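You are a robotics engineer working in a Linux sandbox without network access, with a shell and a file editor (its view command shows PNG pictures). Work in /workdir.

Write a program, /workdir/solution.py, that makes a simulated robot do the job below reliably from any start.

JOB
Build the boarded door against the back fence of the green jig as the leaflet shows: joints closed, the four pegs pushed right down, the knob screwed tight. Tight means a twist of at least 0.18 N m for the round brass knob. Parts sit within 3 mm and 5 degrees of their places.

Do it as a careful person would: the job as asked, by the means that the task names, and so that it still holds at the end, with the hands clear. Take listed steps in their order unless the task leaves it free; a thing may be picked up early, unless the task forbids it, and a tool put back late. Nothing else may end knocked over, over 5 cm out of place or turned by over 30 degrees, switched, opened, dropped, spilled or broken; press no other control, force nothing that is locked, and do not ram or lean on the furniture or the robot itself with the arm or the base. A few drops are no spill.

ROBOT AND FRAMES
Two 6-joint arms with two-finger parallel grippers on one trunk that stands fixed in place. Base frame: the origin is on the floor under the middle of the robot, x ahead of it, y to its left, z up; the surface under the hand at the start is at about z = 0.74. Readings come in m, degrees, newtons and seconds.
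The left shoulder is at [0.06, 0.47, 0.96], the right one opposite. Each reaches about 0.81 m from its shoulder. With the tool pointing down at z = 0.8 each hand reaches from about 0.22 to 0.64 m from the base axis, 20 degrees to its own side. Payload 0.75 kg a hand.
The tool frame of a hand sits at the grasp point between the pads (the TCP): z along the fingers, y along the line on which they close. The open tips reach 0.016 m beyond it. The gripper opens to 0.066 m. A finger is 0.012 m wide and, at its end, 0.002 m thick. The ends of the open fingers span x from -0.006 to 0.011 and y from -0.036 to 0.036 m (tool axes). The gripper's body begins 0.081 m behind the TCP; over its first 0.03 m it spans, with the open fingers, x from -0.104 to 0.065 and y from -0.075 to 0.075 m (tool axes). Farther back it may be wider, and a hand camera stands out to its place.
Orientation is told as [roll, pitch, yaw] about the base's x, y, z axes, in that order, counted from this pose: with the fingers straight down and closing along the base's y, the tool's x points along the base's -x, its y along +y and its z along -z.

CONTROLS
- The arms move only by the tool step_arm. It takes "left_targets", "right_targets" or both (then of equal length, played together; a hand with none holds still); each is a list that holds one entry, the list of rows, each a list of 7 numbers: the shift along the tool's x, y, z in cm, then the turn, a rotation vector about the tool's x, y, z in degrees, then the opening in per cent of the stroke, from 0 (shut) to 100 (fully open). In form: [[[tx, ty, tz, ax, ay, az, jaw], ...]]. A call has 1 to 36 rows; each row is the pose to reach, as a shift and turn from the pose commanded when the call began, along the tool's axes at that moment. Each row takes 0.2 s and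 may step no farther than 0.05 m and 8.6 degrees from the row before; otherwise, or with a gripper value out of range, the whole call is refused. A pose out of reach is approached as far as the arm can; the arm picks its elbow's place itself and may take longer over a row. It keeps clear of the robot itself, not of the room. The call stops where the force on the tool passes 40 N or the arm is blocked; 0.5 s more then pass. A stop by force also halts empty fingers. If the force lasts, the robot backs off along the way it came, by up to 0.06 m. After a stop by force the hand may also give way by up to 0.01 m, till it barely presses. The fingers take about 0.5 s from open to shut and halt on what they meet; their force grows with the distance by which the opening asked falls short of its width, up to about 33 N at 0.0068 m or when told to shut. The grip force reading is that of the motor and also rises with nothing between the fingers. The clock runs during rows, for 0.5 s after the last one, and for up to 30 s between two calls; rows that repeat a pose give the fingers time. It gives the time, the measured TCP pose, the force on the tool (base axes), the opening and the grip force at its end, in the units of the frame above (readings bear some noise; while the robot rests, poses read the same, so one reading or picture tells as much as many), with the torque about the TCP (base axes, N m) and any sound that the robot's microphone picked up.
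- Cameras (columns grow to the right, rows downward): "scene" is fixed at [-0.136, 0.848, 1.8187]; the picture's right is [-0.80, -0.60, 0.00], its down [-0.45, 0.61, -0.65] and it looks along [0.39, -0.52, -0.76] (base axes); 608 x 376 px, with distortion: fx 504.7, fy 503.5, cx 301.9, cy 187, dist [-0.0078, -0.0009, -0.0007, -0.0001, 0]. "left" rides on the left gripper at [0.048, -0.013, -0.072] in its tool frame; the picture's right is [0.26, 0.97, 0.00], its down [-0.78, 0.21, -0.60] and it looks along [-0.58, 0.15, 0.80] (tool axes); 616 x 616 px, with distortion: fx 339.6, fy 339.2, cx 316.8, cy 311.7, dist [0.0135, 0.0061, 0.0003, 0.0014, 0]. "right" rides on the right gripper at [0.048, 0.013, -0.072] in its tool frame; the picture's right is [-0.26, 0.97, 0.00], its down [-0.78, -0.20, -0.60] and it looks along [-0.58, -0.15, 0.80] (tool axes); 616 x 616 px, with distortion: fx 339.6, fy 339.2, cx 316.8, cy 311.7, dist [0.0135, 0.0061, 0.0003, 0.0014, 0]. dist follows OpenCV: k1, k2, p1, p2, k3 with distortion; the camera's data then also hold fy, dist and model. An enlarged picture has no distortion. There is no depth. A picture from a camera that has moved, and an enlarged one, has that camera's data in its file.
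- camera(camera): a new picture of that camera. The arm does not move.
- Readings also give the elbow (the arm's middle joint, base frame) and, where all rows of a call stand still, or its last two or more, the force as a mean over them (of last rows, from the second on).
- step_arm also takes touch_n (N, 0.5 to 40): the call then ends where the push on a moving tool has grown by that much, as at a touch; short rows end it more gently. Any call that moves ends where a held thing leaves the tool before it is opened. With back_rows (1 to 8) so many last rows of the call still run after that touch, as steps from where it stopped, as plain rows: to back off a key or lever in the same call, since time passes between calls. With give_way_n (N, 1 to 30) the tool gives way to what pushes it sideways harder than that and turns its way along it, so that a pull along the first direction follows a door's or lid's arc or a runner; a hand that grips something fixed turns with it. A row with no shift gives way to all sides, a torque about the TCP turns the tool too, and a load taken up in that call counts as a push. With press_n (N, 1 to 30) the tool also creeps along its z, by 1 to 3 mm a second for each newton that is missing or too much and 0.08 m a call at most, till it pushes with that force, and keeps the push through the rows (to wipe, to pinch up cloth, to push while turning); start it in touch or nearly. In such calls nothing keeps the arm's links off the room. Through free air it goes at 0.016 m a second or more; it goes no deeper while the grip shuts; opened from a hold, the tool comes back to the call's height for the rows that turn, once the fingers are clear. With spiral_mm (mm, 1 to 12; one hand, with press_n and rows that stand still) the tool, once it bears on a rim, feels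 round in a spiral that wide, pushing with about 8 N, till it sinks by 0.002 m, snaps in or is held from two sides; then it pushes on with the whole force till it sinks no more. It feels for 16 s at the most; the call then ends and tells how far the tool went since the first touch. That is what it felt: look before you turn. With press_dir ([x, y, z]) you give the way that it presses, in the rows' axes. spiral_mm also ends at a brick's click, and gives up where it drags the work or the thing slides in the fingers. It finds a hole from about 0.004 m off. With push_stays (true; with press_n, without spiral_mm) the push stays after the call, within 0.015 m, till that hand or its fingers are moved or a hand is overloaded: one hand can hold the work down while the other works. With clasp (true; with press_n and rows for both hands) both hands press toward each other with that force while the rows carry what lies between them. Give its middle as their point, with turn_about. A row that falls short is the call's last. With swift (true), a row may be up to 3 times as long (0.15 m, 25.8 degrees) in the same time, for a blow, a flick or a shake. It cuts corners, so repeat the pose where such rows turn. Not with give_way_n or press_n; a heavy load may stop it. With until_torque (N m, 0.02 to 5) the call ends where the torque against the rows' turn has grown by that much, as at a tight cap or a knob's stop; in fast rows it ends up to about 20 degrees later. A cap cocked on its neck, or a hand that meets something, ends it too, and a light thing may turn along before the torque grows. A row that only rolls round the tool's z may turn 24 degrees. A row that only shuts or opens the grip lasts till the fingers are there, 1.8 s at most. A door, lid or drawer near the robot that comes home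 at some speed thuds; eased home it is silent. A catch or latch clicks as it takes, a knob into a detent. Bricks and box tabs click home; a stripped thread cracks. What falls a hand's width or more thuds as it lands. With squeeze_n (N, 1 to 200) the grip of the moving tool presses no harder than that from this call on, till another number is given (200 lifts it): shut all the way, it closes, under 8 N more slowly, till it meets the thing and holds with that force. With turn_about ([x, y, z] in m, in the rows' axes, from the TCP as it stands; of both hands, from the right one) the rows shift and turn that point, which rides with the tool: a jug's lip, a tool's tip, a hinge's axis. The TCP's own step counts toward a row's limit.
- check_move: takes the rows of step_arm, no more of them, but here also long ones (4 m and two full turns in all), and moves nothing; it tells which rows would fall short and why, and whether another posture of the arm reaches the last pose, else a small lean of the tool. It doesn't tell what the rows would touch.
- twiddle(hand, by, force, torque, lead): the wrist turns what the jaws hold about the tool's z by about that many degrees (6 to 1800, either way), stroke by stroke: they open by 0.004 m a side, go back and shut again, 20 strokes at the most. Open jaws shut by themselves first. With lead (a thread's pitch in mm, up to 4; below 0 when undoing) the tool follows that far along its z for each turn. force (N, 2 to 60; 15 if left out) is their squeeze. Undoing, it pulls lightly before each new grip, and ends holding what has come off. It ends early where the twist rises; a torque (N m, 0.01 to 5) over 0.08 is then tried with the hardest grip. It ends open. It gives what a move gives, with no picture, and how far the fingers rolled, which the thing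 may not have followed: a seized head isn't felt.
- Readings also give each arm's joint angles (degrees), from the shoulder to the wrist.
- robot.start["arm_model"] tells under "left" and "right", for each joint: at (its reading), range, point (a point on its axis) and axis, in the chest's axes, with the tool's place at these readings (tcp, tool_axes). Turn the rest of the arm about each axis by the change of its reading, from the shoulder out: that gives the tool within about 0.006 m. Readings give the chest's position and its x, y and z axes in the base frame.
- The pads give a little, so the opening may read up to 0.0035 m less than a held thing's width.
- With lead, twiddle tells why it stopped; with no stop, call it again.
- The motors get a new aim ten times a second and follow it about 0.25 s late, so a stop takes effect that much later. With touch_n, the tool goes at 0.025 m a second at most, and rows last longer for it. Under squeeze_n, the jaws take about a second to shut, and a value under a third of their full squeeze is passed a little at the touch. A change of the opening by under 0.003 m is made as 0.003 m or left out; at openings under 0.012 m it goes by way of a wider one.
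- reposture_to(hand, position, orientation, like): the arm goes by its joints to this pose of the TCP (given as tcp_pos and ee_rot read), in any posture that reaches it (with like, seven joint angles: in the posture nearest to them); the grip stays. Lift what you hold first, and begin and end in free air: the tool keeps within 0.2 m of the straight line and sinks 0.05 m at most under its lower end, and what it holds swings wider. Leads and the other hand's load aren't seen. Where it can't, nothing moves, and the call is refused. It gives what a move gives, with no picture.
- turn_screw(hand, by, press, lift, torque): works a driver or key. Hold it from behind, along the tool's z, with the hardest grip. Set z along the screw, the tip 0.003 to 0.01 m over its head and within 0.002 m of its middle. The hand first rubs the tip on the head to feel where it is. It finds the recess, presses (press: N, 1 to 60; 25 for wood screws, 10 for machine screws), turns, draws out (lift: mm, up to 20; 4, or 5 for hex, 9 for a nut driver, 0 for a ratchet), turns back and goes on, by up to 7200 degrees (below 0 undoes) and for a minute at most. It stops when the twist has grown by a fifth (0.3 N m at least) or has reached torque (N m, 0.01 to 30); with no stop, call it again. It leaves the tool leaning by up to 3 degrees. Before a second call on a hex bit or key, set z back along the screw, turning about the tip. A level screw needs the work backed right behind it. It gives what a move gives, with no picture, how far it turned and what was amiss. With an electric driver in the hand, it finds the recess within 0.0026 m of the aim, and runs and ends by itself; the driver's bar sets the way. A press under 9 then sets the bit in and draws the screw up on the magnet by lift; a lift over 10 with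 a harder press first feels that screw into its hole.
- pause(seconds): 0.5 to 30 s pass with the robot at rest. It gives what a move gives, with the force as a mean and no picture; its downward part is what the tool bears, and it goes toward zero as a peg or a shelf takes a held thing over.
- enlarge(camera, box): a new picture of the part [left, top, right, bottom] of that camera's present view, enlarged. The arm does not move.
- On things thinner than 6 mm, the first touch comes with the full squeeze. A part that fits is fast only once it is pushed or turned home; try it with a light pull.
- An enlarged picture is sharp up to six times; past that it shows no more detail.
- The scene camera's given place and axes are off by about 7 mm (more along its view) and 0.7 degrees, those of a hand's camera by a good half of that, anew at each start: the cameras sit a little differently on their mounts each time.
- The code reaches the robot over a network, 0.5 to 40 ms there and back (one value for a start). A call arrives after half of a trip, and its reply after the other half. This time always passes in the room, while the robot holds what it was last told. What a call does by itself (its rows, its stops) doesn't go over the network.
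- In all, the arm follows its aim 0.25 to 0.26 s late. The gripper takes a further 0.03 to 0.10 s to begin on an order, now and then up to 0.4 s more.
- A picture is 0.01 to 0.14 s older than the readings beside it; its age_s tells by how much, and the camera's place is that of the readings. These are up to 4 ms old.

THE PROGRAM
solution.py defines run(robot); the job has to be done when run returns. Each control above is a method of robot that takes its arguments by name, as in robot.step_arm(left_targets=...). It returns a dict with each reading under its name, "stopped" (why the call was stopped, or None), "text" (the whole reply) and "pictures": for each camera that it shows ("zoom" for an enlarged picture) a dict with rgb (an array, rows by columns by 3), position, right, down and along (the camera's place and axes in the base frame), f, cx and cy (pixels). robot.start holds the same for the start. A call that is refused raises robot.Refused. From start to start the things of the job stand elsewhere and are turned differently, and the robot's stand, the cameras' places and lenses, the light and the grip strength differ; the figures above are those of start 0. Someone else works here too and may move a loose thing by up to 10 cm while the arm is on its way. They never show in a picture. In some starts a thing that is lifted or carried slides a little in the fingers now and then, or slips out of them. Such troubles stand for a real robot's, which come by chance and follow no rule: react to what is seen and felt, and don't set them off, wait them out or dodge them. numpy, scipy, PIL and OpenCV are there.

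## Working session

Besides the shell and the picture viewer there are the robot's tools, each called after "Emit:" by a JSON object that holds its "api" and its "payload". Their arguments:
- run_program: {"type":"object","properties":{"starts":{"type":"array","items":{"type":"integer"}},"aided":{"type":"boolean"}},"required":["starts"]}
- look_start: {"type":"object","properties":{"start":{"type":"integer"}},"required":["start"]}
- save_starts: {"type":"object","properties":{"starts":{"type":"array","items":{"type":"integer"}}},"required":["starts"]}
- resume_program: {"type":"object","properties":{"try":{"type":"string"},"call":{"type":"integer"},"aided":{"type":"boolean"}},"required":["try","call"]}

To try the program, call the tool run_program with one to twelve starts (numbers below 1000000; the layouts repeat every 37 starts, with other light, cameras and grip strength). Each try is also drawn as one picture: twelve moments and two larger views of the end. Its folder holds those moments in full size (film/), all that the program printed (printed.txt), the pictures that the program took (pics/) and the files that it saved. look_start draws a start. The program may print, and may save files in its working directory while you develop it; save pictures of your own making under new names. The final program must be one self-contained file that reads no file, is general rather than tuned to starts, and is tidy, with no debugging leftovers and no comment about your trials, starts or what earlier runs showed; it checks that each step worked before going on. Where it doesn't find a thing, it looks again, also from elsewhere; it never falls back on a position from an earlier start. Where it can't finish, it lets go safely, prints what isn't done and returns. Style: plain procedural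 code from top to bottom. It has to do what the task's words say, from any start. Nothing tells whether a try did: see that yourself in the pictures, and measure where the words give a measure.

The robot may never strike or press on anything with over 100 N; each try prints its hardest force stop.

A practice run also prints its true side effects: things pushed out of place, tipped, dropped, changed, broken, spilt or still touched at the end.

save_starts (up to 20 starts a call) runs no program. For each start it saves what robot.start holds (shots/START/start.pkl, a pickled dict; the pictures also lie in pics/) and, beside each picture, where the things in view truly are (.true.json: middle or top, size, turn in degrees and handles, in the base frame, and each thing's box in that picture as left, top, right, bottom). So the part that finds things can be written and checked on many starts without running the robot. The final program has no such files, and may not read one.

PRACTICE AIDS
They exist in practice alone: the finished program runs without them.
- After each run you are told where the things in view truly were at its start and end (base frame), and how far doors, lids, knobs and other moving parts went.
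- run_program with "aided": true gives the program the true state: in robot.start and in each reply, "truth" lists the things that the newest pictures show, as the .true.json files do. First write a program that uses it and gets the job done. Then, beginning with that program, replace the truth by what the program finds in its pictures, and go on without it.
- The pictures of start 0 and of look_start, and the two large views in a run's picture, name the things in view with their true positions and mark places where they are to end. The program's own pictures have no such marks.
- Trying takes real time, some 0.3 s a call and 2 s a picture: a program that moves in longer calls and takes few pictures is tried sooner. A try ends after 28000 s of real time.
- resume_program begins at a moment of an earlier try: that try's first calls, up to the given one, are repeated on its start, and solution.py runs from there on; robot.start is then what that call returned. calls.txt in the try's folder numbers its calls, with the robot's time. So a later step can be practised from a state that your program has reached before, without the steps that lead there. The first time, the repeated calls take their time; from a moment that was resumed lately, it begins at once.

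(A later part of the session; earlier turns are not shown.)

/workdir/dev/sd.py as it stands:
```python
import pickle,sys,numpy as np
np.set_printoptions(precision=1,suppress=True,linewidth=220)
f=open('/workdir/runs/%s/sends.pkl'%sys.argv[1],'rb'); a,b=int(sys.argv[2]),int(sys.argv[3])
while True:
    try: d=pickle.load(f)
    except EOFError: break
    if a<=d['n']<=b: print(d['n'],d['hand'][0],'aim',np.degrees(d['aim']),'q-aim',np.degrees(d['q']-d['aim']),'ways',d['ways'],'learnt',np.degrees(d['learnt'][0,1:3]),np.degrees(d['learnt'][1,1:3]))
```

```bash
cd /workdir && python3 dev/sd.py 030_start10 718 790 | cut -c1-170; cat src/30_filter.py
```

```text
718 l aim [-51.7  47.4  57.8  -0.2  67.8  -7.1] q-aim [ 0.   2.5  0.8 -0.1 -0.1  0.1] ways [ 0. -1. -1.  0.  1.  0.] learnt [-0.1  0.1] [-0.1 -0.2]
719 l aim [-47.2  70.   10.8  -0.7  91.6  -2.7] q-aim [-0.2 -1.3  8.1 -0.  -3.6  0.1] ways [ 1. -1. -1. -1.  1.  1.] learnt [0.1 0.1] [-0.1 -0.2]
721 l aim [-48.   58.2  36.9  -0.5  77.9  -3.4] q-aim [0.3 2.5 0.2 0.  0.1 0.5] ways [-1. -1.  1.  1. -1. -1.] learnt [-0.2  0.4] [-0.2 -0.1]
722 l aim [-47.4  58.   37.1  -0.5  77.9  -3.2] q-aim [-0.4  2.1  0.9  0.  -0.   0.2] ways [ 1. -1.  1.  0. -1.  0.] learnt [-0.   0.3] [-0.1 -0. ]
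723 l aim [-47.3  59.6  36.1  -0.5  78.1  -3.2] q-aim [-0.3  0.6  1.  -0.  -0.1  0.2] ways [ 1.  1. -1.  0.  0.  0.] learnt [-0.   0.4] [-0.1 -0.1]
724 l aim [-47.6  58.   36.9  -0.5  77.9  -3.2] q-aim [-0.   2.   1.2 -0.  -0.6 -0. ] ways [ 0. -1.  1.  0. -1.  0.] learnt [-0.   0.3] [-0.1 -0.1]
725 l aim [-47.6  59.6  36.1  -0.5  78.4  -2.9] q-aim [-0.1  0.7  1.1  0.1 -0.5 -0.4] ways [ 0.  1. -1.  0.  1.  1.] learnt [-0.1  0.5] [-0.1 -0.2]
727 l aim [-47.3  58.9  37.3  -0.5  77.5  -3.3] q-aim [-0.4  1.2  1.1  0.1 -0.4  0.1] ways [ 1.  0.  1. -1. -1.  0.] learnt [-0.   0.5] [-0.2 -0.2]
728 l aim [-47.3  59.7  36.7  -0.6  77.7  -3.3] q-aim [-0.4  0.4  2.1  0.2 -1.1 -0.1] ways [ 1.  1. -1. -1.  1.  0.] learnt [-0.   0.6] [-0.2 -0.3]
729 l aim [-47.3  59.8  36.4  -0.6  78.   -3. ] q-aim [-0.3  0.4  1.6 -0.  -0.3 -0.2] ways [ 1.  1. -1. -1.  1.  1.] learnt [-0.1  0.8] [-0.1 -0.2]
730 l aim [-47.6  59.8  36.7  -0.6  77.6  -3.3] q-aim [-0.   0.7  1.1 -0.1  0.   0.1] ways [ 0.  1.  0.  1. -1.  0.] learnt [-0.2  0.8] [-0.1 -0.2]
731 l aim [-47.6  58.2  37.   -0.6  77.4  -3.3] q-aim [-0.   2.5 -0.4 -0.1  0.9  0.1] ways [ 0. -1.  1.  1. -1.  0.] learnt [-0.1  0.8] [-0.1 -0.2]
732 l aim [-47.9  58.   37.4  -0.5  77.   -3.3] q-aim [ 0.3  2.7 -0.7 -0.1  0.8 -0. ] ways [-1. -1.  1.  0. -1.  0.] learnt [0.  0.5] [-0.1 -0.1]
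733 l aim [-47.6  57.8  37.8  -0.5  76.7  -3.3] q-aim [-0.   2.6 -0.1 -0.1  0.3 -0. ] ways [ 0. -1.  1.  0. -1.  0.] learnt [0.2 0.2] [-0.   0.1]
734 l aim [-47.6  60.1  38.5  -0.5  75.7  -3.5] q-aim [ 0.   0.7 -0.  -0.1  0.3  0.2] ways [ 0.  1.  1.  0. -1.  0.] learnt [0.2 0.1] [-0.   0.1]
736 l aim [-47.6  60.1  38.5  -0.5  75.7 160. ] q-aim [-0.1  0.8  0.5 -0.1  0.3 -0.4] ways [ 0.  1.  1.  0. -1.  0.] learnt [0.2 0.1] [-0.   0.1]
741 l aim [ -47.1   62.7   31.8   -1.2   81.4 -156.3] q-aim [-0.3  0.5  1.2  0.1 -0.3  0.1] ways [ 1.  1. -1. -1.  1.  0.] learnt [0.2 0.1] [-0.   0.1]
742 l aim [ -47.7   62.8   32.4   -1.2   81.1 -156.3] q-aim [ 0.3  0.9  0.9  0.  -0.4 -0. ] ways [-1.  1.  0.  0.  0.  0.] learnt [0.1 0.1] [0.  0.1]
743 l aim [ -47.4   60.9   31.8   -1.2   81.4 -156.3] q-aim [-0.1  2.   1.1  0.   0.1 -0.2] ways [ 0. -1. -1.  0.  1.  0.] learnt [0.2 0.1] [-0.   0.1]
744 l aim [ -47.4   62.8   33.    -1.2   80.7 -156. ] q-aim [-0.   0.1  1.9  0.1 -1.1 -0. ] ways [ 0.  1.  1.  0. -1.  1.] learnt [0.1 0.1] [-0.1  0.1]
745 l aim [ -47.4   63.    31.7   -1.3   81.4 -156.4] q-aim [-0.1  0.6  1.2  0.  -0.2  0.3] ways [ 0.  1. -1. -1.  1.  0.] learnt [-0.1  0.4] [-0. -0.]
746 l aim [ -47.4   63.    31.7   -1.3   81.4 -156.4] q-aim [-0.   0.7  1.5  0.  -0.3  0.1] ways [ 0.  1. -1. -1.  1.  0.] learnt [-0.   0.3] [-0.  -0.1]
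752 l aim [-47.4  63.   31.7  -1.3  81.4 160. ] q-aim [ 0.   1.3  0.6  0.1 -0.  -0.1] ways [ 0.  1. -1. -1.  1.  0.] learnt [-0.   0.3] [-0.  -0.1]
757 l aim [ -47.    60.1   34.8   -1.1   79.7 -156.8] q-aim [-0.4  1.7  1.5  0.1 -0.8  0.2] ways [ 1. -1.  1.  0. -1.  0.] learnt [-0.   0.3] [-0.  -0.1]
758 l aim [ -47.    60.1   34.8   -1.1   79.7 -156.8] q-aim [-0.3  1.5  1.9  0.1 -0.5  0.1] ways [ 1. -1.  1.  0. -1.  0.] learnt [-0.2  0.6] [-0.1 -0.2]
764 l aim [-47.   60.1  34.8  -1.1  79.7 160. ] q-aim [-0.4  1.5  1.3  0.2 -0.1 -0.4] ways [ 1. -1.  1.  0. -1.  0.] learnt [-0.2  0.6] [-0.1 -0.2]
769 l aim [ -47.6   61.9   34.9   -1.    79.7 -156.5] q-aim [ 0.2  0.   1.8  0.1 -0.7 -0. ] ways [-1.  1.  1.  1. -1.  0.] learnt [-0.2  0.6] [-0.1 -0.2]
770 l aim [ -47.3   62.    34.1   -1.1   79.9 -156.5] q-aim [-0.1  0.8  1.5  0.1 -0.8  0. ] ways [ 0.  1. -1. -1.  1.  0.] learnt [-0.3  0.9] [-0.  -0.3]
771 l aim [ -47.3   60.2   34.5   -1.1   80.  -156.5] q-aim [-0.1  2.   1.5  0.2 -0.5 -0. ] ways [ 0. -1.  1.  0.  1.  0.] learnt [-0.1  0.9] [-0.1 -0.3]
772 l aim [ -47.3   61.8   34.1   -1.1   79.9 -156.5] q-aim [-0.1  0.4  1.7  0.2 -0.5  0.1] ways [ 0.  1. -1. -1.  0.  0.] learnt [-0.2  0.9] [-0.1 -0.3]
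773 l aim [ -47.3   61.8   34.1   -1.1   79.9 -156.5] q-aim [-0.1  0.4  1.7  0.1 -0.7  0. ] ways [ 0.  1. -1. -1.  0.  0.] learnt [-0.2  1. ] [-0.1 -0.3]
779 l aim [-47.3  61.8  34.1  -1.1  79.9 160. ] q-aim [-0.1  0.8  1.2  0.  -0.3 -0.3] ways [ 0.  1. -1. -1.  0.  0.] learnt [-0.2  1. ] [-0.1 -0.3]
784 l aim [ -47.6   60.2   34.6   -1.    79.7 -156.4] q-aim [ 0.3  2.1  0.7  0.1 -0.3  0.3] ways [-1. -1.  1.  1. -1.  0.] learnt [-0.2  1. ] [-0.1 -0.3]
785 l aim [ -47.4   60.2   34.8   -1.1   79.6 -156.4] q-aim [-0.   2.1  0.5  0.1 -0.1  0.3] ways [ 0. -1.  1.  0. -1.  0.] learnt [-0.2  0.8] [-0.1 -0.3]
786 l aim [ -47.4   60.1   35.1   -1.1   79.4 -156.4] q-aim [-0.   2.1  0.9  0.1  0.1  0.1] ways [ 0. -1.  1.  0. -1.  0.] learnt [-0.1  0.6] [-0.1 -0.2]
787 l aim [ -47.4   60.1   34.5   -1.1   79.3 -156.4] q-aim [-0.   2.2  0.3 -0.   0.7  0.1] ways [ 0. -1. -1.  0. -1.  0.] learnt [-0.1  0.6] [-0.1 -0.2]
788 l aim [ -47.4   60.1   35.3   -1.    78.9 -156.4] q-aim [-0.   2.3  0.2  0.1  0.1  0.1] ways [ 0. -1.  1.  1. -1.  0.] learnt [-0.1  0.3] [-0.1 -0.3]
789 l aim [ -47.4   60.    35.5   -1.1   79.2 -156.4] q-aim [-0.   2.1  0.5  0.2  0.1  0.1] ways [ 0. -1.  1.  0.  0.  0.] learnt [-0.1  0.2] [-0.1 -0.2]
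790 l aim [ -47.4   60.    35.5   -1.1   79.2 -156.4] q-aim [-0.   1.7  0.8  0.  -0.1  0.1] ways [ 0. -1.  1.  0.  0.  0.] learnt [-0.1  0.2] [-0.1 -0.3]
# -------------------------------------------------------- the Kalman filter
# The state comes in slots of six numbers.  An arm has four: the offsets of its
# joints, of its base and of its camera, and a flex that changes as it moves.
# A thing has one: its offset from the pose at which it was last anchored.

SLOTS = 8 + len(SHAPES)
FLEX = spread(0.8, 0.22)
state = np.zeros(6 * SLOTS)
covariance = np.zeros((6 * SLOTS, 6 * SLOTS))
arms, things, slots = {}, {}, {}


def slot(key):
    first = 6 * slots.setdefault(key, len(slots))
    return slice(first, first + 6)


def reset_slot(key, deviations):
    part = slot(key)
    state[part] = covariance[part] = covariance[:, part] = 0
    covariance[part, part] = np.diag(deviations ** 2)


def loosen(key, deviations):
    covariance[slot(key), slot(key)] += np.diag(deviations ** 2)


def start_arm(hand, reply):
    seen = reply['pictures'][hand]
    u, _, v = np.linalg.svd(np.c_[seen['right'], seen['down'], seen['along']])
    tool = read_pose(reply, hand)
    arms[hand] = dict(q=joints(hand, tool), flexed_at=joints(hand, tool),
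                      mount=inverse(tool) @ frame(seen['position'], u @ v),
                      opening=reply[hand + '_opening'], jaw=STROKE, table=np.zeros(3))
    reset_slot((hand, 'joints'), np.array([1.3, 1, 1.4, 3, 2.2, 2.6]) * DEG)
    reset_slot((hand, 'base'), spread(np.array([6, 3, 3]), 0.1))
    reset_slot((hand, 'camera'), spread(4, 0.4))
    reset_slot((hand, 'flex'), FLEX)


def let_flex(hand):
    """Forget as much of the flex as the arm's travel since then warrants."""
    arm, part = arms[hand], slot((hand, 'flex'))
    travel = np.linalg.norm((arm['q'] - arm['flexed_at']) * [1, 1, 1, .5, .5, .3])
    keep = np.exp(-travel / (50 * DEG))
    arm['flexed_at'] = arm['q']
    state[part] *= keep
    covariance[part] *= keep
    covariance[:, part] *= keep
    loosen((hand, 'flex'), FLEX * np.sqrt(1 - keep ** 2))


def tool_pose(hand, q=None):
    """Where the tool truly is when the joints read q."""
    q = arms[hand]['q'] if q is None else q
    return (twist(state[slot((hand, 'base'))])
            @ forward(hand, q + state[slot((hand, 'joints'))])
            @ twist(state[slot((hand, 'flex'))]))


def readings_for(hand, pose):
    """What the joints read when the tool truly is at this pose."""
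    bare = (inverse(twist(state[slot((hand, 'base'))])) @ pose
            @ inverse(twist(state[slot((hand, 'flex'))])))
    return joints(hand, bare) - state[slot((hand, 'joints'))]


def mount(hand):
    return arms[hand]['mount'] @ twist(state[slot((hand, 'camera'))])


def camera_of(view):
    return tool_pose(view['hand'], view['q']) @ mount(view['hand'])


def anchor(name, pose, deviations, held_by=None):
    """Say where a thing is; a held one rides with the tool from now on."""
    if held_by:
        pose = inverse(tool_pose(held_by)) @ pose
    things[name] = dict(pose=pose, held_by=held_by)
    reset_slot(name, deviations)


def fasten(name, pose, deviations, base):
    """Say where a thing is on another one, whose error it shares."""
    anchor(name, pose, deviations)
    offset, part, other = inverse(pose_of(base)) @ pose, slot(name), slot(base)
    carried = linearise(lambda: pose_of(base) @ offset, [base])[:, other]
    covariance[part] += carried @ covariance[other]
    covariance[:, part] += covariance[:, other] @ carried.T


def pose_of(name):
    thing = things[name]
    pose = thing['pose'] @ twist(state[slot(name)])
    return tool_pose(thing['held_by']) @ pose if thing['held_by'] else pose


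def linearise(function, keys):
    """The Jacobian of a pose that depends on these slots of the state."""
    pose, jacobian = function(), np.zeros((6, len(state)))
    for key in keys:
        for i in range(slot(key).start, slot(key).stop):
            state[i] += 1e-6
            jacobian[:, i] = untwist(inverse(pose) @ function()) / 1e-6
            state[i] -= 1e-6
    return jacobian


def absorb(jacobian, information, pull):
    """Update the filter with a measured pose, given in information form."""
    shared = covariance @ jacobian.T
    gain = shared @ np.linalg.inv(np.eye(len(pull)) + information @ jacobian @ shared)
    state[:] += gain @ pull
    covariance[:] -= gain @ information @ shared.T
    covariance[:] = (covariance + covariance.T) / 2
```

```bash
cd /workdir && cat sh.py dev/pp.py && python3 sh.py 030_start16 798 810 812 815 831 833 && cat src/40_vision.py
```

```text
import sys,cv2,numpy as np,glob
d=glob.glob('/workdir/runs/%s_*'%sys.argv[1])[0] if '_' not in sys.argv[1] else '/workdir/runs/'+sys.argv[1]
ims=[]
for a in sys.argv[2:]:
    if a[0]=='r':
        import pickle; im=pickle.load(open('%s/look%04d.pkl'%(d,int(a[1:])),'rb'))['pic']['rgb'][::-1,::-1,::-1]; im=cv2.resize(im,(801,801),interpolation=cv2.INTER_CUBIC)
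    else: im=cv2.imread('%s/o%04d.jpg'%(d,int(a)))
    cv2.putText(im,a,(5,25),0,.8,(0,255,255),2); ims.append(im)
n=len(ims); cols=n if n<=3 else (2 if n==4 else 3 if n<=6 else 4); s=min(801,1600//cols)
ims=[cv2.resize(i,(s,s),interpolation=cv2.INTER_AREA) for i in ims]; ims+=[np.zeros_like(ims[0])]*(-n%cols)
cv2.imwrite('/tmp/s.png',np.vstack([np.hstack(ims[i:i+cols]) for i in range(0,len(ims),cols)]))
exec(open('/workdir/dev/lib.py').read())
def load(path):
    global D
    D=d=pickle.load(open(path,'rb')); n=len(state); state[:]=d['state'][:n]; covariance[:]=d['covariance'][:n,:n]
    for a,b in ((arms,'arms'),(things,'things'),(slots,'slots')): a.clear(); a.update(d[b])
    for h in HANDS: arms[h].setdefault('table',np.zeros(3))
    if 'pic' in d: return make_view(d['hand'],d['pic'])
# ------------------------------------------------------------------ pictures

TABLE_SPOTS = np.array([(x, y, TABLE) for x in np.arange(0.3, 0.72, 0.02)
                        for y in np.arange(-0.5, 0.51, 0.02)])


def hull_points(points):
    """Indices of the points, in camera axes, that make up their silhouette."""
    flat = points[:, :2] / np.maximum(points[:, 2:], 2 * MM)
    return cv2.convexHull(flat.astype(np.float32), returnPoints=False).ravel()


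def project(view, points):
    depth = np.maximum(points[..., 2:], 2 * MM)
    return points[..., :2] / depth * view['focal'] + view['centre']


def rays_through(view, pixels):
    return np.c_[(pixels - view['centre']) / view['focal'], np.ones(len(pixels))]


def lookup(image, pixels):
    """The image's values at these pixels; zero outside it."""
    flat = pixels.reshape(-1, 2).astype(np.float32)
    flat = np.resize(flat, (len(flat) // 1024 + 1, 1024, 2))
    values = cv2.remap(image, flat, None, cv2.INTER_LINEAR)
    values = values.reshape(-1, *image.shape[2:])[:pixels.size // 2]
    return values.reshape(*pixels.shape[:-1], *image.shape[2:])


def make_view(hand, picture):
    """A picture without distortion, with its gradients and its edges."""
    focal = np.array([picture['f'], picture.get('fy', picture['f'])])
    centre = np.array([picture['cx'], picture['cy']])
    lens = np.array([[focal[0], 0, centre[0]], [0, focal[1], centre[1]], [0, 0, 1]])
    size = picture['rgb'].shape[1::-1]
    maps = cv2.initUndistortRectifyMap(lens, np.array(picture.get('dist', [0.0] * 5)),
                                       None, lens, size, cv2.CV_32FC1)
    rgb = cv2.remap(picture['rgb'].astype(np.float32), *maps, cv2.INTER_CUBIC,
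                    borderMode=cv2.BORDER_REPLICATE)
    rgb = cv2.GaussianBlur(rgb, (0, 0), 0.8)
    view = dict(hand=hand, q=arms[hand]['q'], opening=arms[hand]['opening'],
                focal=focal, centre=centre, rgb=rgb,
                dx=cv2.Sobel(rgb, cv2.CV_32F, 1, 0) / 8,
                dy=cv2.Sobel(rgb, cv2.CV_32F, 0, 1) / 8)
    strongest = (view['dx'] ** 2 + view['dy'] ** 2).argmax(2)[..., None]
    dx, dy = (np.take_along_axis(view[key], strongest, 2)[..., 0] for key in ('dx', 'dy'))
    edges = cv2.Canny((16 * dx).astype(np.int16), (16 * dy).astype(np.int16),
                      30, 60, L2gradient=True) > 0
    slant = np.arctan2(dy, dx)
    view['distance'] = np.stack([
        np.minimum(255, 4 * cv2.distanceTransform(
            np.uint8(~(edges & (np.abs(np.sin(slant - k * np.pi / 8)) < 0.33))),
            cv2.DIST_L2, 3)) for k in range(8)]).astype(np.uint8)
    mask_fingers(view)
    sort_colours(view)
    return view


def ramp(values, low, high):
    return np.clip((values - low) / (high - low), 0, 1)


def table_colour(view):
    """The logarithms of the table's colour, which is the bluest one on the table."""
    arm = arms[view['hand']]
    spots = apply(inverse(camera_of(view)), TABLE_SPOTS)
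    spots = spots[(lookup(view['clear'], project(view, spots)) > 0.9) & (spots[:, 2] > 0.05)]
    spots = spots[cast(spots, scene_in(view, things))[0] > 1]
    if len(spots) < 25:
        return arm['table'] - arm['table'].mean() + np.log(150)
    logs = np.log(lookup(view['rgb'], project(view, spots)).clip(0, 255) + 3)
    warmth = logs[:, :2].mean(1) - logs[:, 2]
    arm['table'] = np.median(logs[warmth < np.percentile(warmth, 15) + 0.07], 0)
    return arm['table']


def sort_colours(view):
    """Say for each pixel, from 0 to 255, how green, wooden, dark and pale it is."""
    level = view['rgb'].clip(0, 255)
    logs = np.log(level + 3) - table_colour(view).astype(np.float32)
    red, yellow, light = logs[..., 0] - logs[..., 1], logs[..., 1] - logs[..., 2], logs.mean(2)
    lit = ramp(level.max(2), 12, 24)
    green = ramp(yellow - red, 0.14, 0.26) * ramp(red, -0.04, -0.1) * lit
    dark = (ramp(red, 0.12, 0.22) * ramp(light, -0.15, -0.3) * lit
            * np.maximum(ramp(yellow - red, 0.16, 0.08), ramp(light, -1, -1.4)))
    wood = ramp(yellow, 0.17, 0.27) * ramp(red, -0.04, 0.02) * (1 - dark)
    pale = ramp(light.clip(-0.3, 0.25) + 1.5 * (red + yellow), 0.12, 0.3) * ramp(light, -0.4, -0.1)
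    pale = np.maximum(pale, ramp(level[..., 0], 246, 253)) * (1 - wood) * (1 - green)
    shares = dict(green=green, dark=dark, wood=wood, pale=pale, warm=np.maximum(wood + dark, pale))
    view.update({colour: np.uint8(255 * share.clip(0, 1)) for colour, share in shares.items()})


def mask_fingers(view):
    clear = np.zeros(view['rgb'].shape[:2], np.uint8)
    clear[7:-7, 7:-7] = 1
    for side in (-1, 1):
        corners = np.vstack([finger(view['opening'], side, share) for share in (0, 1.75)])
        corners = apply(inverse(mount(view['hand'])), corners)
        outline = project(view, corners[hull_points(corners)])
        cv2.fillConvexPoly(clear, outline.round().astype(np.int32), 0)
    view['clear'] = cv2.erode(clear, np.ones((7, 7), np.uint8))


def cast(rays, scene):
    """At what multiple of each ray the scene is met, and the colour there."""
    nearest, colours = np.full(len(rays), np.inf), np.full(len(rays), 'table')
    for shape, pose in scene:
        eye, ways = inverse(pose)[:3, 3], rays @ pose[:3, :3]
        for solid in shape['solids']:
            slope = ways @ solid['normals'].T + 1e-12
            meet = (solid['offsets'] - 0.2 * MM - solid['normals'] @ eye) / slope
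            enter = np.where(slope < 0, meet, 0).max(1)
            hit = enter < np.minimum(nearest, np.where(slope > 0, meet, np.inf).min(1))
            nearest[hit], colours[hit] = enter[hit], solid['colour'] or shape['colour']
    return nearest, colours


def outline_of(shape, pose):
    """Edge points and their directions, for a shape at a pose in camera axes."""
    points, ways = [shape['points']], [shape['ways']]
    for body in shape['turned']:
        ring = body[hull_points(apply(pose, body))] / MM
        more = along_lines(list(zip(ring, np.roll(ring, -1, 0))), 1.5)
        points.append(more[0])
        ways.append(more[1])
    return np.vstack(points), np.vstack(ways)


def visible_edges(view, shape, pose, scene):
    """Edge points in view, with their pixels, normals and pixel Jacobians."""
    points, ways = outline_of(shape, pose)
    seen = apply(pose, points)
    pixels = project(view, seen)
    tangents = project(view, apply(pose, points + MM * ways)) - pixels
    keep = (seen[:, 2] > 20 * MM) & (lookup(view['clear'], pixels) > 0.9)
    keep &= np.linalg.norm(tangents, axis=1) * seen[:, 2] > 0.25 * MM * view['focal'][0]
    keep[keep] = cast(seen[keep], scene)[0] > 1
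    points, pixels, tangents = points[keep], pixels[keep], unit(tangents[keep])
    flow = np.stack([project(view, apply(pose @ twist(step), points)) - pixels
                     for step in 1e-5 * np.eye(6)], -1) / 1e-5
    return points, pixels, tangents @ [[0, 1], [-1, 0]], flow


def nearest_edges(view, pixels, normals, reach):
    """How far along each normal the picture has an edge, and how clear it is."""
    steps = np.arange(-reach - 0.5, reach + 0.6, 0.5)
    probes = pixels[:, None] + steps[:, None] * normals[:, None]
    slope = 0
    for aside in (-1.5, 0, 1.5):
        at = probes + aside * normals[:, None] @ [[0, 1], [-1, 0]]
        slope = slope + (lookup(view['dx'], at) * normals[:, None, :1]
                         + lookup(view['dy'], at) * normals[:, None, 1:]) / 3
    slope = np.linalg.norm(slope, axis=2)
    before, peak, after = slope[:, :-2], slope[:, 1:-1], slope[:, 2:]
    merit = np.sqrt(peak) * np.exp(-1.4 * (steps[1:-1] / reach) ** 2)
    merit *= (peak >= before) & (peak > after) & (peak > 1.8)
    best = np.arange(len(pixels)), merit.argmax(1)
    before, peak, after = before[best], peak[best], after[best]
    fine = 0.25 * (before - after) / np.minimum(before - 2 * peak + after, -1e-6)
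    return steps[1:-1][best[1]] + fine.clip(-1, 1), np.minimum(peak / 6, 1) * (merit[best] > 0)


def agreement(view, shape, pose, scene, changes, blur, most):
    """How well edges and colours agree with the view, for each change of pose."""
    points, pixels, normals, _ = visible_edges(view, shape, pose, scene)
    if len(points) < 6:
        return np.zeros(len(changes))
    some = RANDOM.permutation(len(points))[:most]
    points, pixels, normals = points[some], pixels[some], normals[some]
    aside = normals * RANDOM.uniform(2, 2 + 2 * blur, (len(points), 1))
    depth = np.tile(apply(pose, points)[:, 2:], (2, 1))
    probes = rays_through(view, np.r_[pixels + aside, pixels - aside]) * depth
    colours = cast(probes, scene)[1]
    expected = np.where(colours == shape['colour'], 1.0, -1.0) * bool(shape['solids'])
    expected[(colours == 'fence') & (shape['colour'] != 'green')] = 0
    points = np.r_[points, apply(inverse(pose), probes)]
    turns = pose[:3, :3] @ Rotation.from_rotvec(changes[:, 3:]).as_matrix()
    seen = points @ turns.transpose(0, 2, 1) + apply(pose, changes[:, :3])[:, None]
    u, v = (project(view, seen) + 0.5).clip(0, len(view['clear']) - 1).astype(int).T
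    clear, count = view['clear'][v, u], len(pixels)
    slants = np.round(np.arctan2(normals[:, 1], normals[:, 0]) * 8 / np.pi).astype(int) % 8
    distance = view['distance'][slants[:, None], v[:count], u[:count]] / 4
    edges = (1 / (1 + (distance / blur) ** 2) - 0.4) * clear[:count]
    paint = (view[shape['colour']][v[count:], u[count:]] / 255 - 0.5) * clear[count:]
    return (edges.sum(0) + expected @ paint) / most


def moved(items, step):
    return [(shape, pose @ twist(part)) for (shape, pose), part in zip(items, step.reshape(-1, 6))]


def rough_fit(view, items, prior, others):
    """The offsets of the items, within the prior, that agree best with the view."""
    root = np.linalg.cholesky(prior + 1e-14 * np.eye(len(prior)))
    doubts = np.concatenate([
        np.linalg.norm(visible_edges(view, *item, items + others)[3] @ rows, axis=(1, 2))
        for item, rows in zip(items, np.split(root, len(items)))])
    best = np.zeros(len(prior))
    if len(doubts) < 12:
        return best
    blur, tries = 0.3 * doubts.mean(), 1.2 * RANDOM.normal(size=(2000, len(prior)))
    for _ in range(int(np.clip(4 + 3 * np.log2(blur + 0.1), 2, 14))):
        now = moved(items, root @ best)
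        changes = np.split((tries - best) @ root.T, len(items), 1)
        merit = np.mean([agreement(view, *item, now + others, change, max(blur, 1.0),
                                   max(50, 160 // len(items)))
                         for item, change in zip(now, changes)], 0)
        elite = tries[np.argsort(0.002 * (tries ** 2).sum(1) / len(items) - merit)[:25]]
        best, blur = elite[0], 0.7 * blur
        scatter = RANDOM.normal(size=(480, 25)) @ (elite - elite.mean(0)) / 5
        scatter *= RANDOM.uniform(0.2, 1.3, (480, 1))
        scatter[np.arange(0, 480, 4), RANDOM.integers(len(prior), size=120)] += RANDOM.normal(0, 0.6, 120)
        tries = np.r_[elite, np.repeat(elite[:12], 40, 0) + scatter]
    return root @ best


def share_found(view, shape, pose, scene):
    """The share of a shape's edges that the view shows, with stress on its worst direction."""
    points, pixels, normals, flow = visible_edges(view, shape, pose, scene)
    miss, clearness = nearest_edges(view, pixels, normals, 1.5)
    found, depth = (np.abs(miss) < 0.9) & (clearness > 0), apply(pose, points)[:, 2:]
    one, other = (cast(rays_through(view, pixels + aside * normals) * depth, scene)[1] for aside in (-2.5, 2.5))
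    plain = (one == other) | (np.isin(one, ['wood', 'fence']) & np.isin(other, ['wood', 'fence']))
    due = np.where(plain & ~found & bool(shape['solids']), 0.3, 1)
    telling = np.einsum('ni,nij->nj', normals, flow)[:, :2] ** 2
    telling /= (flow[:, :, :3] ** 2).sum(1).max(1, keepdims=True)
    return (found.sum() / max(due.sum(), 15) + np.min((found @ telling + 3.2) / (due @ telling + 4))) / 2


def fine_fit(view, items, prior, others, step):
    """Gauss-Newton fit of the edges; says which share of each item's were found."""
    size = len(prior)
    for reach in (4, 3, 2.5, 2, 1.5, 1.5):
        now, slopes, misses, weights = moved(items, step), [], [], []
        for i, item in enumerate(now):
            _, pixels, normals, flow = visible_edges(view, *item, now + others)
            miss, clearness = nearest_edges(view, pixels, normals, reach)
            slopes.append(np.zeros((len(miss), size)))
            slopes[i][:, 6 * i:6 * i + 6] = np.einsum('ni,nij->nj', normals, flow)
            misses.append(miss + slopes[i] @ step)
            weights.append(clearness * 40 / max(40, len(miss)) / 0.5 ** 2)
        slope, miss = np.vstack(slopes), np.concatenate(misses)
        for _ in range(3):
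            weight = np.concatenate(weights) / (1 + ((miss - slope @ step) / (0.3 * reach)) ** 2)
            information, pull = slope.T @ (slope * weight[:, None]), slope.T @ (weight * miss)
            step = np.linalg.solve(np.eye(size) + prior @ information, prior @ pull)
    now = moved(items, step)
    found = [share_found(view, *item, now + others) for item in now]
    return dict(step=step, found=np.array(found), information=information, pull=pull,
                surprise=step @ np.linalg.solve(prior + 1e-14 * np.eye(size), step))


def scene_in(view, names):
    """These things, with their poses in the axes of the view's camera."""
    to_camera = inverse(camera_of(view))
    return [(SHAPES[name], to_camera @ pose_of(name)) for name in names]


def in_sight(view, name):
    """How many of a thing's edge points the view should show."""
    return len(visible_edges(view, *scene_in(view, [name])[0], scene_in(view, things))[0])


def measure(view, names):
    """Fit known things to a view together, without touching the filter."""
    hand, jacobians = view['hand'], []
    for name in names:
        keys = [name, (hand, 'camera')]
        keys += [(arm, key) for key in ('joints', 'base', 'flex')
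                 for arm in {hand, things[name]['held_by'] or hand}]
        jacobians.append(linearise(lambda: scene_in(view, [name])[0][1], keys))
    jacobian = np.vstack(jacobians)
    prior = jacobian @ covariance @ jacobian.T
    items = scene_in(view, names)
    others = scene_in(view, [name for name in things if name not in names])
    step = rough_fit(view, items, prior, others)
    return dict(fine_fit(view, items, prior, others, step), jacobian=jacobian)


def track(view, names, enough=0.6):
    """Correct the filter by a view; gives those of the things that were seen."""
    names = [name for name in names if name in things and in_sight(view, name) >= 20]
    while names:
        fit = measure(view, names)
        if fit['found'].min() >= enough and fit['surprise'] < 30 + 10 * len(names):
            absorb(fit['jacobian'], fit['information'], fit['pull'])
            break
        del names[fit['found'].argmin()]
    return names


def track_best(view, name, options, enough=0.6):
    """Track a thing from the best of several poses with their doubts; None is its present pose."""
    before, results = (state.copy(), covariance.copy(), things[name]), []
    for rank, (pose, doubt) in enumerate(options):
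        loosen(name, doubt) if pose is None else anchor(name, pose, doubt)
        if in_sight(view, name) >= 20:
            fit = measure(view, [name])
            if fit['found'][0] >= enough and fit['surprise'] < 40:
                absorb(fit['jacobian'], fit['information'], fit['pull'])
                results.append((fit['found'][0] - 0.04 * min(rank, 2) - 0.003 * fit['surprise'],
                                state.copy(), covariance.copy(), things[name]))
        state[:], covariance[:], things[name] = before
        if results and results[-1][0] > 0.85:
            break
    if results:
        _, state[:], covariance[:], things[name] = max(results, key=lambda result: result[0])
    return bool(results)


def track_loose(view, name):
    """Track a thing that lies flat, but may have shifted or turned."""
    return track_best(view, name, [(None, lying(*doubt)) for doubt in ((1.5, 1), (5, 4), (14, 9))])


def fit_fingers(view):
    """Find how the camera sits on the hand from the fingers' silhouettes."""
    hand = view['hand']
    pose, lines = inverse(mount(hand)), []
    jacobian = linearise(lambda: inverse(mount(hand)), [(hand, 'camera')])
    for side in (-1, 1):
        corners = np.vstack([finger(view['opening'], side, share) for share in (0, 0.6)])
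        ring = list(hull_points(apply(pose, corners)))
        lines += [corners[[a, b]] / MM for a, b in zip(ring, ring[1:] + ring[:1]) if min(a, b) < 4]
    items = [(drawing('dark', (0, 0, 0), [], lines, pitch=1), pose)]
    whole = dict(view, clear=np.ones_like(view['clear']))
    prior = jacobian @ covariance @ jacobian.T
    fit = fine_fit(whole, items, prior, [], rough_fit(whole, items, prior, []))
    if fit['found'][0] > 0.75:
        absorb(jacobian, fit['information'], fit['pull'])
        mask_fingers(view)
    return fit['found'][0] > 0.75
```

View /tmp/s.png

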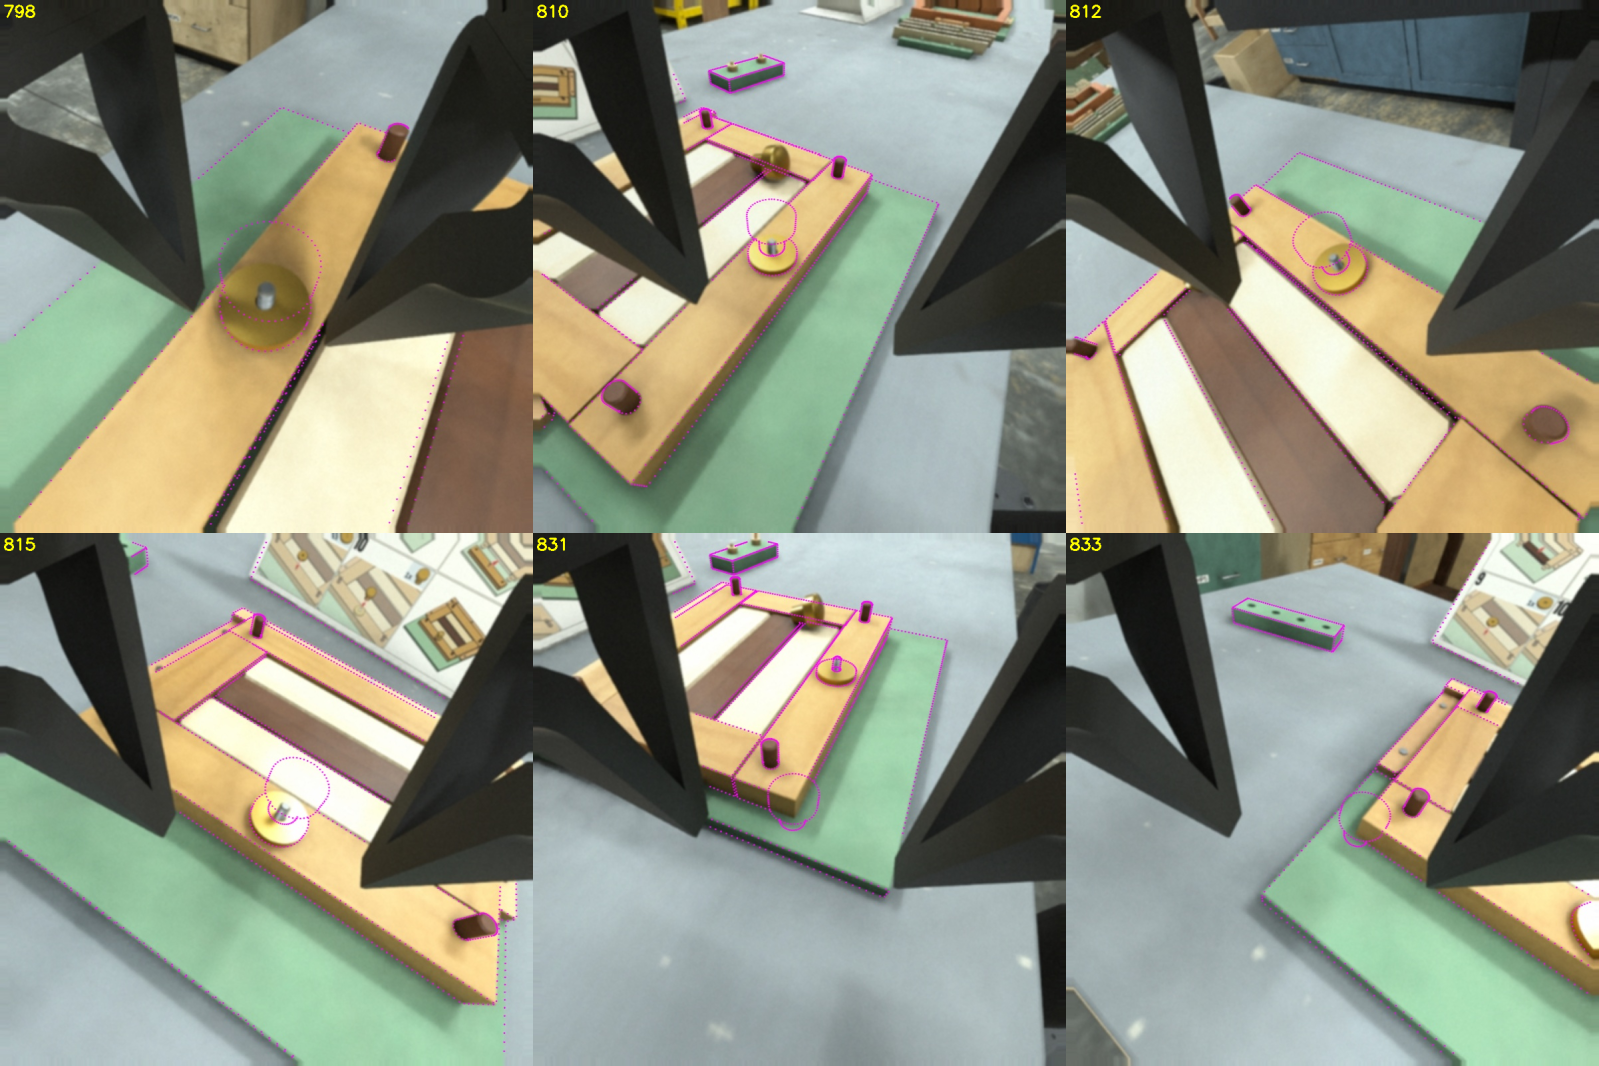

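```bash
cd /workdir && awk '/===== knob/{f=1} f' runs/030_start11/trace.txt | grep -v "err" | head -75 | cut -c1-150; echo; awk '/===== knob/{f=1} f' runs/030_start15/trace.txt | grep -v "err\|  v" | head -50 | cut -c1-150
```

```text
c607 t1142 ===== knob
c607 t1142 # plan knob [(np.float64(0.8), 'right', 4)]
c610 t1148   v610 l:0.69 kb:0.90 /6
c610 t1148   v610 k:0.96 /4
c612 t1151 glide right [ 545.8 -289.6  810.1] miss [-0.8 -1.  -1.3] 0.5 F [-3.5 -1.1  1.8] o 45.8
c613 t1152 glide right [ 545.8 -289.6  810.1] miss [-0.6  1.4 -0.3] 0.2 F [ 3.9  0.9 -2.2] o 45.8
c614 t1154 glide right [ 546.3 -289.5  794.1] miss [ 0.3 -1.5 -1. ] 0.5 F [-3.6 -0.2  1.2] o 45.8
c615 t1155 glide right [ 546.3 -289.5  794.1] miss [ 2.2 -0.   1.5] 0.6 F [ 7.9  2.8 -3.2] o 45.8
c616 t1156 glide right [ 546.3 -289.5  794.1] miss [-1.1 -0.9 -0.2] 0.4 F [-3.3 -2.2  1.7] o 45.8
c617 t1157 glide right [ 546.3 -289.5  794.1] miss [0.3 0.9 0. ] 0.3 F [ 1.4 -0.3 -1. ] o 45.8
c620 t1161 glide right [ 547.3 -288.   816.3] miss [ 0.9  0.3 -0.5] 0.2 F [-0.3  0.1 -3.2] o 26.6
c623 t1171 glide right [325.7  87.8 829.6] miss [-0.2  0.8 -0.8] 0.2 F [1.  0.7 0.9] o 26.6
c624 t1171   v624 j:0.95 ss:0.95 r:0.89 /3
c624 t1171   v624 k:0.93 /0
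c624 t1171 # over knob [ 9.5 14.9 13.7] 0.0
c625 t1175 glide right [315.9  72.  822.7] miss [ 0.5  0.5 -1. ] 0.2 F [ 4.7 10.6 -3.4] o 26.6
c626 t1175   v626 j:0.95 ss:0.92 r:0.92 /5
c626 t1175   v626 k:0.94 /1
c626 t1175 # over knob [1.2 1.9 5.8] 0.2
c627 t1177 glide right [316.   71.9 818.5] miss [-0.7  0.  -0.2] 0.0 F [ 5.3 12.7 -3.2] o 26.6
c628 t1179 glide right [316.   71.9 810. ] miss [-0.8 -0.5  5.3] 0.2 F [-2.3 -4.5  6.8] o 26.6
c628 t1179 #   dip [-0.7  0.   2.8] -> [-0.7 -0.4 -0.2] [-2.3 -4.5  6.8]
c629 t1180 glide right [316.   71.9 820.5] miss [-0.1 -0.3 -2.3] 0.2 F [-3.5 -6.4 -1.4] o 26.6
c630 t1182 glide right [316.   71.9 810. ] miss [-0.1  0.1  1.7] 0.2 F [-0.5 -3.2  4.1] o 26.6
c630 t1182 #   dip [-0.2 -0.4  2.7] -> [-0.1 -0.  -3.8] [-0.5 -3.2  4.1]
c636 t1190   v636 j:0.90 ss:0.90 k:0.89 /8
c637 t1194 glide right [316.5  71.7 810.3] miss [-0.7  1.4 -0.8] 0.3 F [ -6.1 -12.3   1. ] o 44.5
c638 t1195 glide right [316.5  71.7 810.3] miss [ 0.8 -0.1  0.2] 0.2 F [ 7.5 13.9 -1.6] o 44.5
c644 t1203 # knob 5.0 160 5.9 [] [-179.7   -0.5    0.5]
c649 t1209   v649 j:0.90 ss:0.70 k:0.84 /6
c650 t1211 glide right [316.2  71.8 809.9] miss [1.2 0.9 0. ] 0.6 F [2.1 5.6 0.2] o 43.5
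c651 t1212 glide right [316.2  71.8 809.9] miss [-0.7  0.1 -0.8] 0.1 F [-1.4 -5.4  1.9] o 43.5
c652 t1213 glide right [316.2  71.8 809.9] miss [-0.9 -0.8 -0.1] 0.4 F [ -6.7 -12.2   0.8] o 43.5
c653 t1214 glide right [316.2  71.8 809.9] miss [-0.6 -0.1  0.7] 0.1 F [ 4.4 10.2 -2.5] o 43.5
c659 t1222 # knob 4.6 160 5.7 [] [-180.1   -0.4    0.5]
c664 t1228   v664 j:0.82 ss:0.65 k:0.87 /22
c665 t1230 glide right [314.9  71.7 809. ] miss [ 0.7 -0.2  1.6] 0.2 F [1.7 0.7 1. ] o 43.5
c666 t1231 glide right [314.9  71.7 809. ] miss [0.8 0.3 1.3] 0.3 F [0.7 1.1 1.6] o 43.5
c667 t1232 glide right [314.9  71.7 809. ] miss [-0.7  0.3 -2. ] 0.1 F [2.9 5.3 0.6] o 43.5
c668 t1233 glide right [314.9  71.7 809. ] miss [1.3 2.5 8.8] 0.6 F [ 3.1  7.7 -0.6] o 43.5
c669 t1234 glide right [314.9  71.7 809. ] miss [1.  1.3 2.6] 0.5 F [ 6.2 13.5 -1. ] o 43.5
c670 t1235 glide right [314.9  71.7 809. ] miss [ 1.   0.6 -2.5] 0.1 F [2.2 4.4 0.2] o 43.5
c676 t1243 # knob 3.8 160 5.2 [] [-181.4   -0.6    0.5]
c681 t1250   v681 j:0.90 ss:0.89 k:0.90 /6
c682 t1252 glide right [314.1  70.5 808.3] miss [0.9 0.8 1.4] 0.1 F [-4.1 -9.8  1.1] o 43.8
c683 t1253 glide right [314.1  70.5 808.3] miss [ 0.9  0.4 -0.4] 0.3 F [ 6.7 13.3 -1.9] o 43.8
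c684 t1254 glide right [314.1  70.5 808.3] miss [0.  2.1 3. ] 0.5 F [ -5.4 -12.1   0.2] o 43.8
c685 t1255 glide right [314.1  70.5 808.3] miss [-0.5 -0.2  3.3] 0.2 F [ 1.   1.3 -1.2] o 43.8
c686 t1256 glide right [314.1  70.5 808.3] miss [0.6 0.8 1.2] 0.2 F [ 5.1 12.  -1. ] o 43.8
c687 t1257 glide right [314.1  70.5 808.3] miss [-0.6 -1.6 -2.5] 0.1 F [ 5.9 14.3 -1.6] o 43.8
c693 t1265 # knob 3.0 160 4.6 [] [-182.2   -1.7    0.6]
c698 t1271   v698 j:0.90 ss:0.59 k:0.90 /28
c699 t1273 glide right [314.1  70.9 808.6] miss [ 0.4 -0.1 -0.9] 0.2 F [ -6.6 -12.3   1. ] o 43.8
c700 t1274 glide right [314.1  70.9 808.6] miss [ 0.1 -0.8 -7.5] 0.2 F [ 1.3  2.4 -2.8] o 43.8
c701 t1275 glide right [314.1  70.9 808.6] miss [ 0.1 -0.6 -1.8] 0.1 F [-3.5 -5.4 -2.2] o 43.8
c702 t1276 glide right [314.1  70.9 808.6] miss [0.7 0.5 2.9] 0.2 F [ -5.2 -12.    0.2] o 43.8
c703 t1278 glide right [314.1  70.9 808.6] miss [ 0.3  0.1 -3.3] 0.1 F [ 6.3 13.9 -2.6] o 43.8
c704 t1279 glide right [314.1  70.9 808.6] miss [0.9 2.2 0. ] 0.7 F [ 6.9 13.6 -1.7] o 43.8
c710 t1286 # knob 3.1 160 5.2 [] [-182.3   -1.4    0.8]
c715 t1293   v715 j:0.90 ss:0.71 k:0.87 /64
c715 t1293   v715 j:0.90 k:0.87 /61
c715 t1293   v715 j:0.90 /35
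c717 t1297 glide right [314.8  73.5 853.5] miss [-0.4 -0.3  2.6] 0.1 F [-5.1 -8.5  0.1] o 43.5
c723 t1312 glide left [ 300.6  460.7 1044.2] miss [-0.2  0.4 -0.9] 0.5 F [ 0.2  2.1 -3.5] o 29.4
c728 t1319   v728 j:0.95 ps:0.86 lr:0.92 rr:0.84 fpb:0.96 db:0.97 lpb:0.96 ss:0.76 /33
c728 t1319   v728 k:0.94 /6
c728 t1319 # rise knob [ 0.1 -0.9  0.5]
c731 t1327 glide left [311.4  70.7 806.1] miss [0.4 0.6 0.7] 0.2 F [ 0.  -0.5  2.2] o 43.5
c735 t1331   v735 j:0.95 ss:0.92 k:0.92 /8
c736 t1332 glide left [311.8  70.2 806.5] miss [-0.6  0.6 -1. ] 0.1 F [ 3.5 -4.1 -2.6] o 43.5
c737 t1333 glide left [311.8  70.2 806.5] miss [ 0.6 -1.5  1.1] 0.2 F [-1.2  1.2 -0.6] o 43.5
c738 t1334 glide left [311.8  70.2 806.5] miss [ 1.  -0.6  1.2] 0.3 F [ 2.2 -3.3 -2.3] o 43.5
c739 t1335 glide left [311.8  70.2 806.5] miss [-0.3 -1.   0.8] 0.4 F [ 1.5 -1.4  0.6] o 43.5
c740 t1336 glide left [311.8  70.2 806.5] miss [ 0.2  0.6 -0. ] 0.2 F [ 1.  -1.2  2.5] o 43.5
c762 t1353 # knob 1.1 160 11.5 [] [-184.5   -2.2    0.6]

c666 t1269 ===== knob
c666 t1269 # plan knob [(np.float64(1.6), 'right', 4)]
c667 t1271 glide right [408.9  22.3 822. ] miss [-0.4 -0.1  0.2] 0.1 F [ 1.4  1.6 -3. ] o 49.7
c672 t1279 glide right [ 631.2 -341.9  810.1] miss [0.9 1.1 0.8] 0.3 F [0.9 0.8 2.2] o 45.7
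c673 t1281 glide right [ 631.7 -341.8  794.1] miss [-0.3 -0.7  0.2] 0.2 F [-0.7  0.1  1.8] o 45.7
c676 t1285 glide right [ 631.3 -342.1  814.7] miss [-1.1 -0.3 -3.1] 0.4 F [ 0.8 -0.2 -4. ] o 26.6
c679 t1295 glide right [421.1  35.1 827.3] miss [-3. -2. 18.] 1.4 F [-5.8 -9.   4.3] o 26.6
c680 t1297 glide right [421.1  35.1 827.3] miss [ 1.3  1.6 32.7] 3.4 F [-4.6 -6.5  8.5] o 26.6
c681 t1298 glide right [421.1  35.1 827.3] miss [-1.4 -2.7 20.8] 1.7 F [-11.3 -16.9   5.4] o 26.6
c685 t1307 glide right [367.9 -35.2 792.3] miss [-1.9 -1.6 -4.9] 1.4 F [0.1 0.8 1.8] o 26.6
c686 t1308 glide right [367.9 -35.2 792.3] miss [-1.3 -1.7 -6.1] 0.9 F [ 5.1  8.4 -3.5] o 26.6
c687 t1310 glide right [367.9 -35.2 792.3] miss [-1.7 -0.9 -3.6] 0.5 F [ 4.7  6.7 -3.1] o 26.6
c688 t1311 glide right [367.9 -35.2 792.3] miss [3.1 3.3 2.9] 0.7 F [ 2.2  3.5 -4.4] o 26.6
c689 t1312 glide right [367.9 -35.2 792.3] miss [-1.1 -0.5 -0.9] 0.4 F [ 5.2  8.6 -3.8] o 26.6
c690 t1312 # over knob [14.3 13.3 12.2] 1.1
c691 t1314 glide right [353.6 -48.9 785.9] miss [-0.3 -1.2 -1.5] 0.2 F [ 4.8  7.  -3.4] o 26.6
c692 t1315 glide right [353.6 -48.9 785.9] miss [0.1 1.2 1.8] 0.3 F [-0.2  0.1 -3.7] o 26.6
c693 t1316 glide right [353.6 -48.9 785.9] miss [-0.4 -0.3 -0.6] 0.1 F [ 2.   4.9 -0.9] o 26.6
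c694 t1316 # over knob [-0.6 -0.7  7.2] 0.2
c695 t1318 glide right [353.9 -48.6 781. ] miss [0.7 0.5 0.9] 0.1 F [-3.5 -6.5  1.8] o 26.6
c696 t1319 glide right [353.9 -48.6 777.3] miss [ 0.  -0.2  1.3] 0.2 F [ 0.  -0.1  5.1] o 26.6
c698 t1322 glide right [353.7 -48.3 802.1] miss [ 0.5 -0.2  1. ] 0.4 F [-0.7  0.  -3.2] o 45.4
c699 t1324 glide right [354.1 -48.5 843.1] miss [-0.1  0.1  1. ] 0.2 F [ 1.8  1.1 -2.9] o 45.4
c703 t1332 glide left [ 299.9  460.5 1042.7] miss [-1.7  0.  -1.3] 0.2 F [-0.4  0.5 -3.4] o 29.5
c714 t1356 # plan knob [(np.float64(1.2), 'left', 4)]
c717 t1368 glide left [355.  -45.8 814.8] miss [-1.1  2.  -4.7] 0.5 F [-5.7  9.9  0.1] o 29.5
c718 t1369 glide left [355.  -45.8 814.8] miss [-0.3 -0.1  1.2] 0.1 F [ 1.  -1.  -2.4] o 29.5
c722 t1374 glide left [354.9 -46.9 794.8] miss [ 1.  -0.9  3.3] 0.4 F [ 4.2 -6.9 -2.6] o 45.7
c723 t1375 glide left [354.9 -46.9 794.8] miss [ 0.4  0.4 -0.7] 0.2 F [ 1.9 -1.4  2.5] o 45.7
c724 t1377 glide left [355.4 -47.6 778.8] miss [ 0.2 -0.6 -0.5] 0.1 F [-5.7 10.8  2. ] o 45.7
c727 t1381 glide left [355.9 -48.5 800. ] miss [ 0.  -1.1  0. ] 0.2 F [ 3.4 -6.  -3.8] o 26.3
c728 t1382 glide left [355.9 -49.6 813. ] miss [-0.2  0.3 -3.1] 0.3 F [-0.8  0.3 -5. ] o 26.3
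c730 t1385 # over knob [  8.7 -15.9  15.8] 2.1
c731 t1388 glide left [408.6  23.  820.4] miss [ 0.9 -1.5  0.4] 0.1 F [ 7.5 -8.8 -3.7] o 26.3
c732 t1390 glide left [408.6  23.  820.4] miss [ 0.2 -0.6 -0. ] 0.1 F [ 8.1 -9.2 -3.4] o 26.3
c733 t1390 # over knob [ 0.1 -0.5  7.6] 0.2
c734 t1391 glide left [408.7  22.7 815.9] miss [ 0.1 -0.2 -0.3] 0.3 F [ 1.7 -0.8  1.9] o 26.3
c735 t1393 glide left [408.7  22.7 807.4] miss [ 0.3 -0.3  1.5] 0.3 F [-3.1  3.6  2.9] o 26.3
c735 t1393 #   dip [ 0.1 -0.3  2.7] -> [ 0.4 -0.4 -4. ] [-3.1  3.6  2.9]
c742 t1406 glide left [409.4  22.1 809.9] miss [-1.   0.8 -1.1] 0.2 F [-7.3  9.7  0.3] o 43.9
c743 t1407 glide left [409.4  22.1 809.9] miss [-0.6  1.  -0.9] 0.2 F [-6.9  9.5 -0.1] o 43.9
c744 t1408 glide left [409.4  22.1 809.9] miss [ 0.2  0.3 -0.1] 0.0 F [-7.6  9.1  0.3] o 43.9
c750 t1416 # knob 5.1 160 6.1 [] [-180.8   -0.2    0. ]
c761 t1430 # knob 4.3 160 7.0 [] [-180.1   -0.2    0. ]
c767 t1438 glide left [409.9  22.  808. ] miss [ 1.5 -0.7  2.9] 0.2 F [  8.3 -10.4  -2.8] o 43.6
c768 t1439 glide left [409.9  22.  808. ] miss [ 0.8 -0.5  0.8] 0.3 F [ 4.9 -5.8  0.2] o 43.6
c769 t1440 glide left [409.9  22.  808. ] miss [-0.1  0.8  0.5] 0.2 F [ 1.6 -2.6 -1.1] o 43.6
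c775 t1448 # knob 3.3 160 7.4 [] [-180.3   -0.4    0. ]
c786 t1463 # knob 2.5 160 7.3 [] [-181.3    1.3    0. ]
c797 t1478 # knob 1.7 160 7.4 [] [-181.8    1.7    0. ]
```

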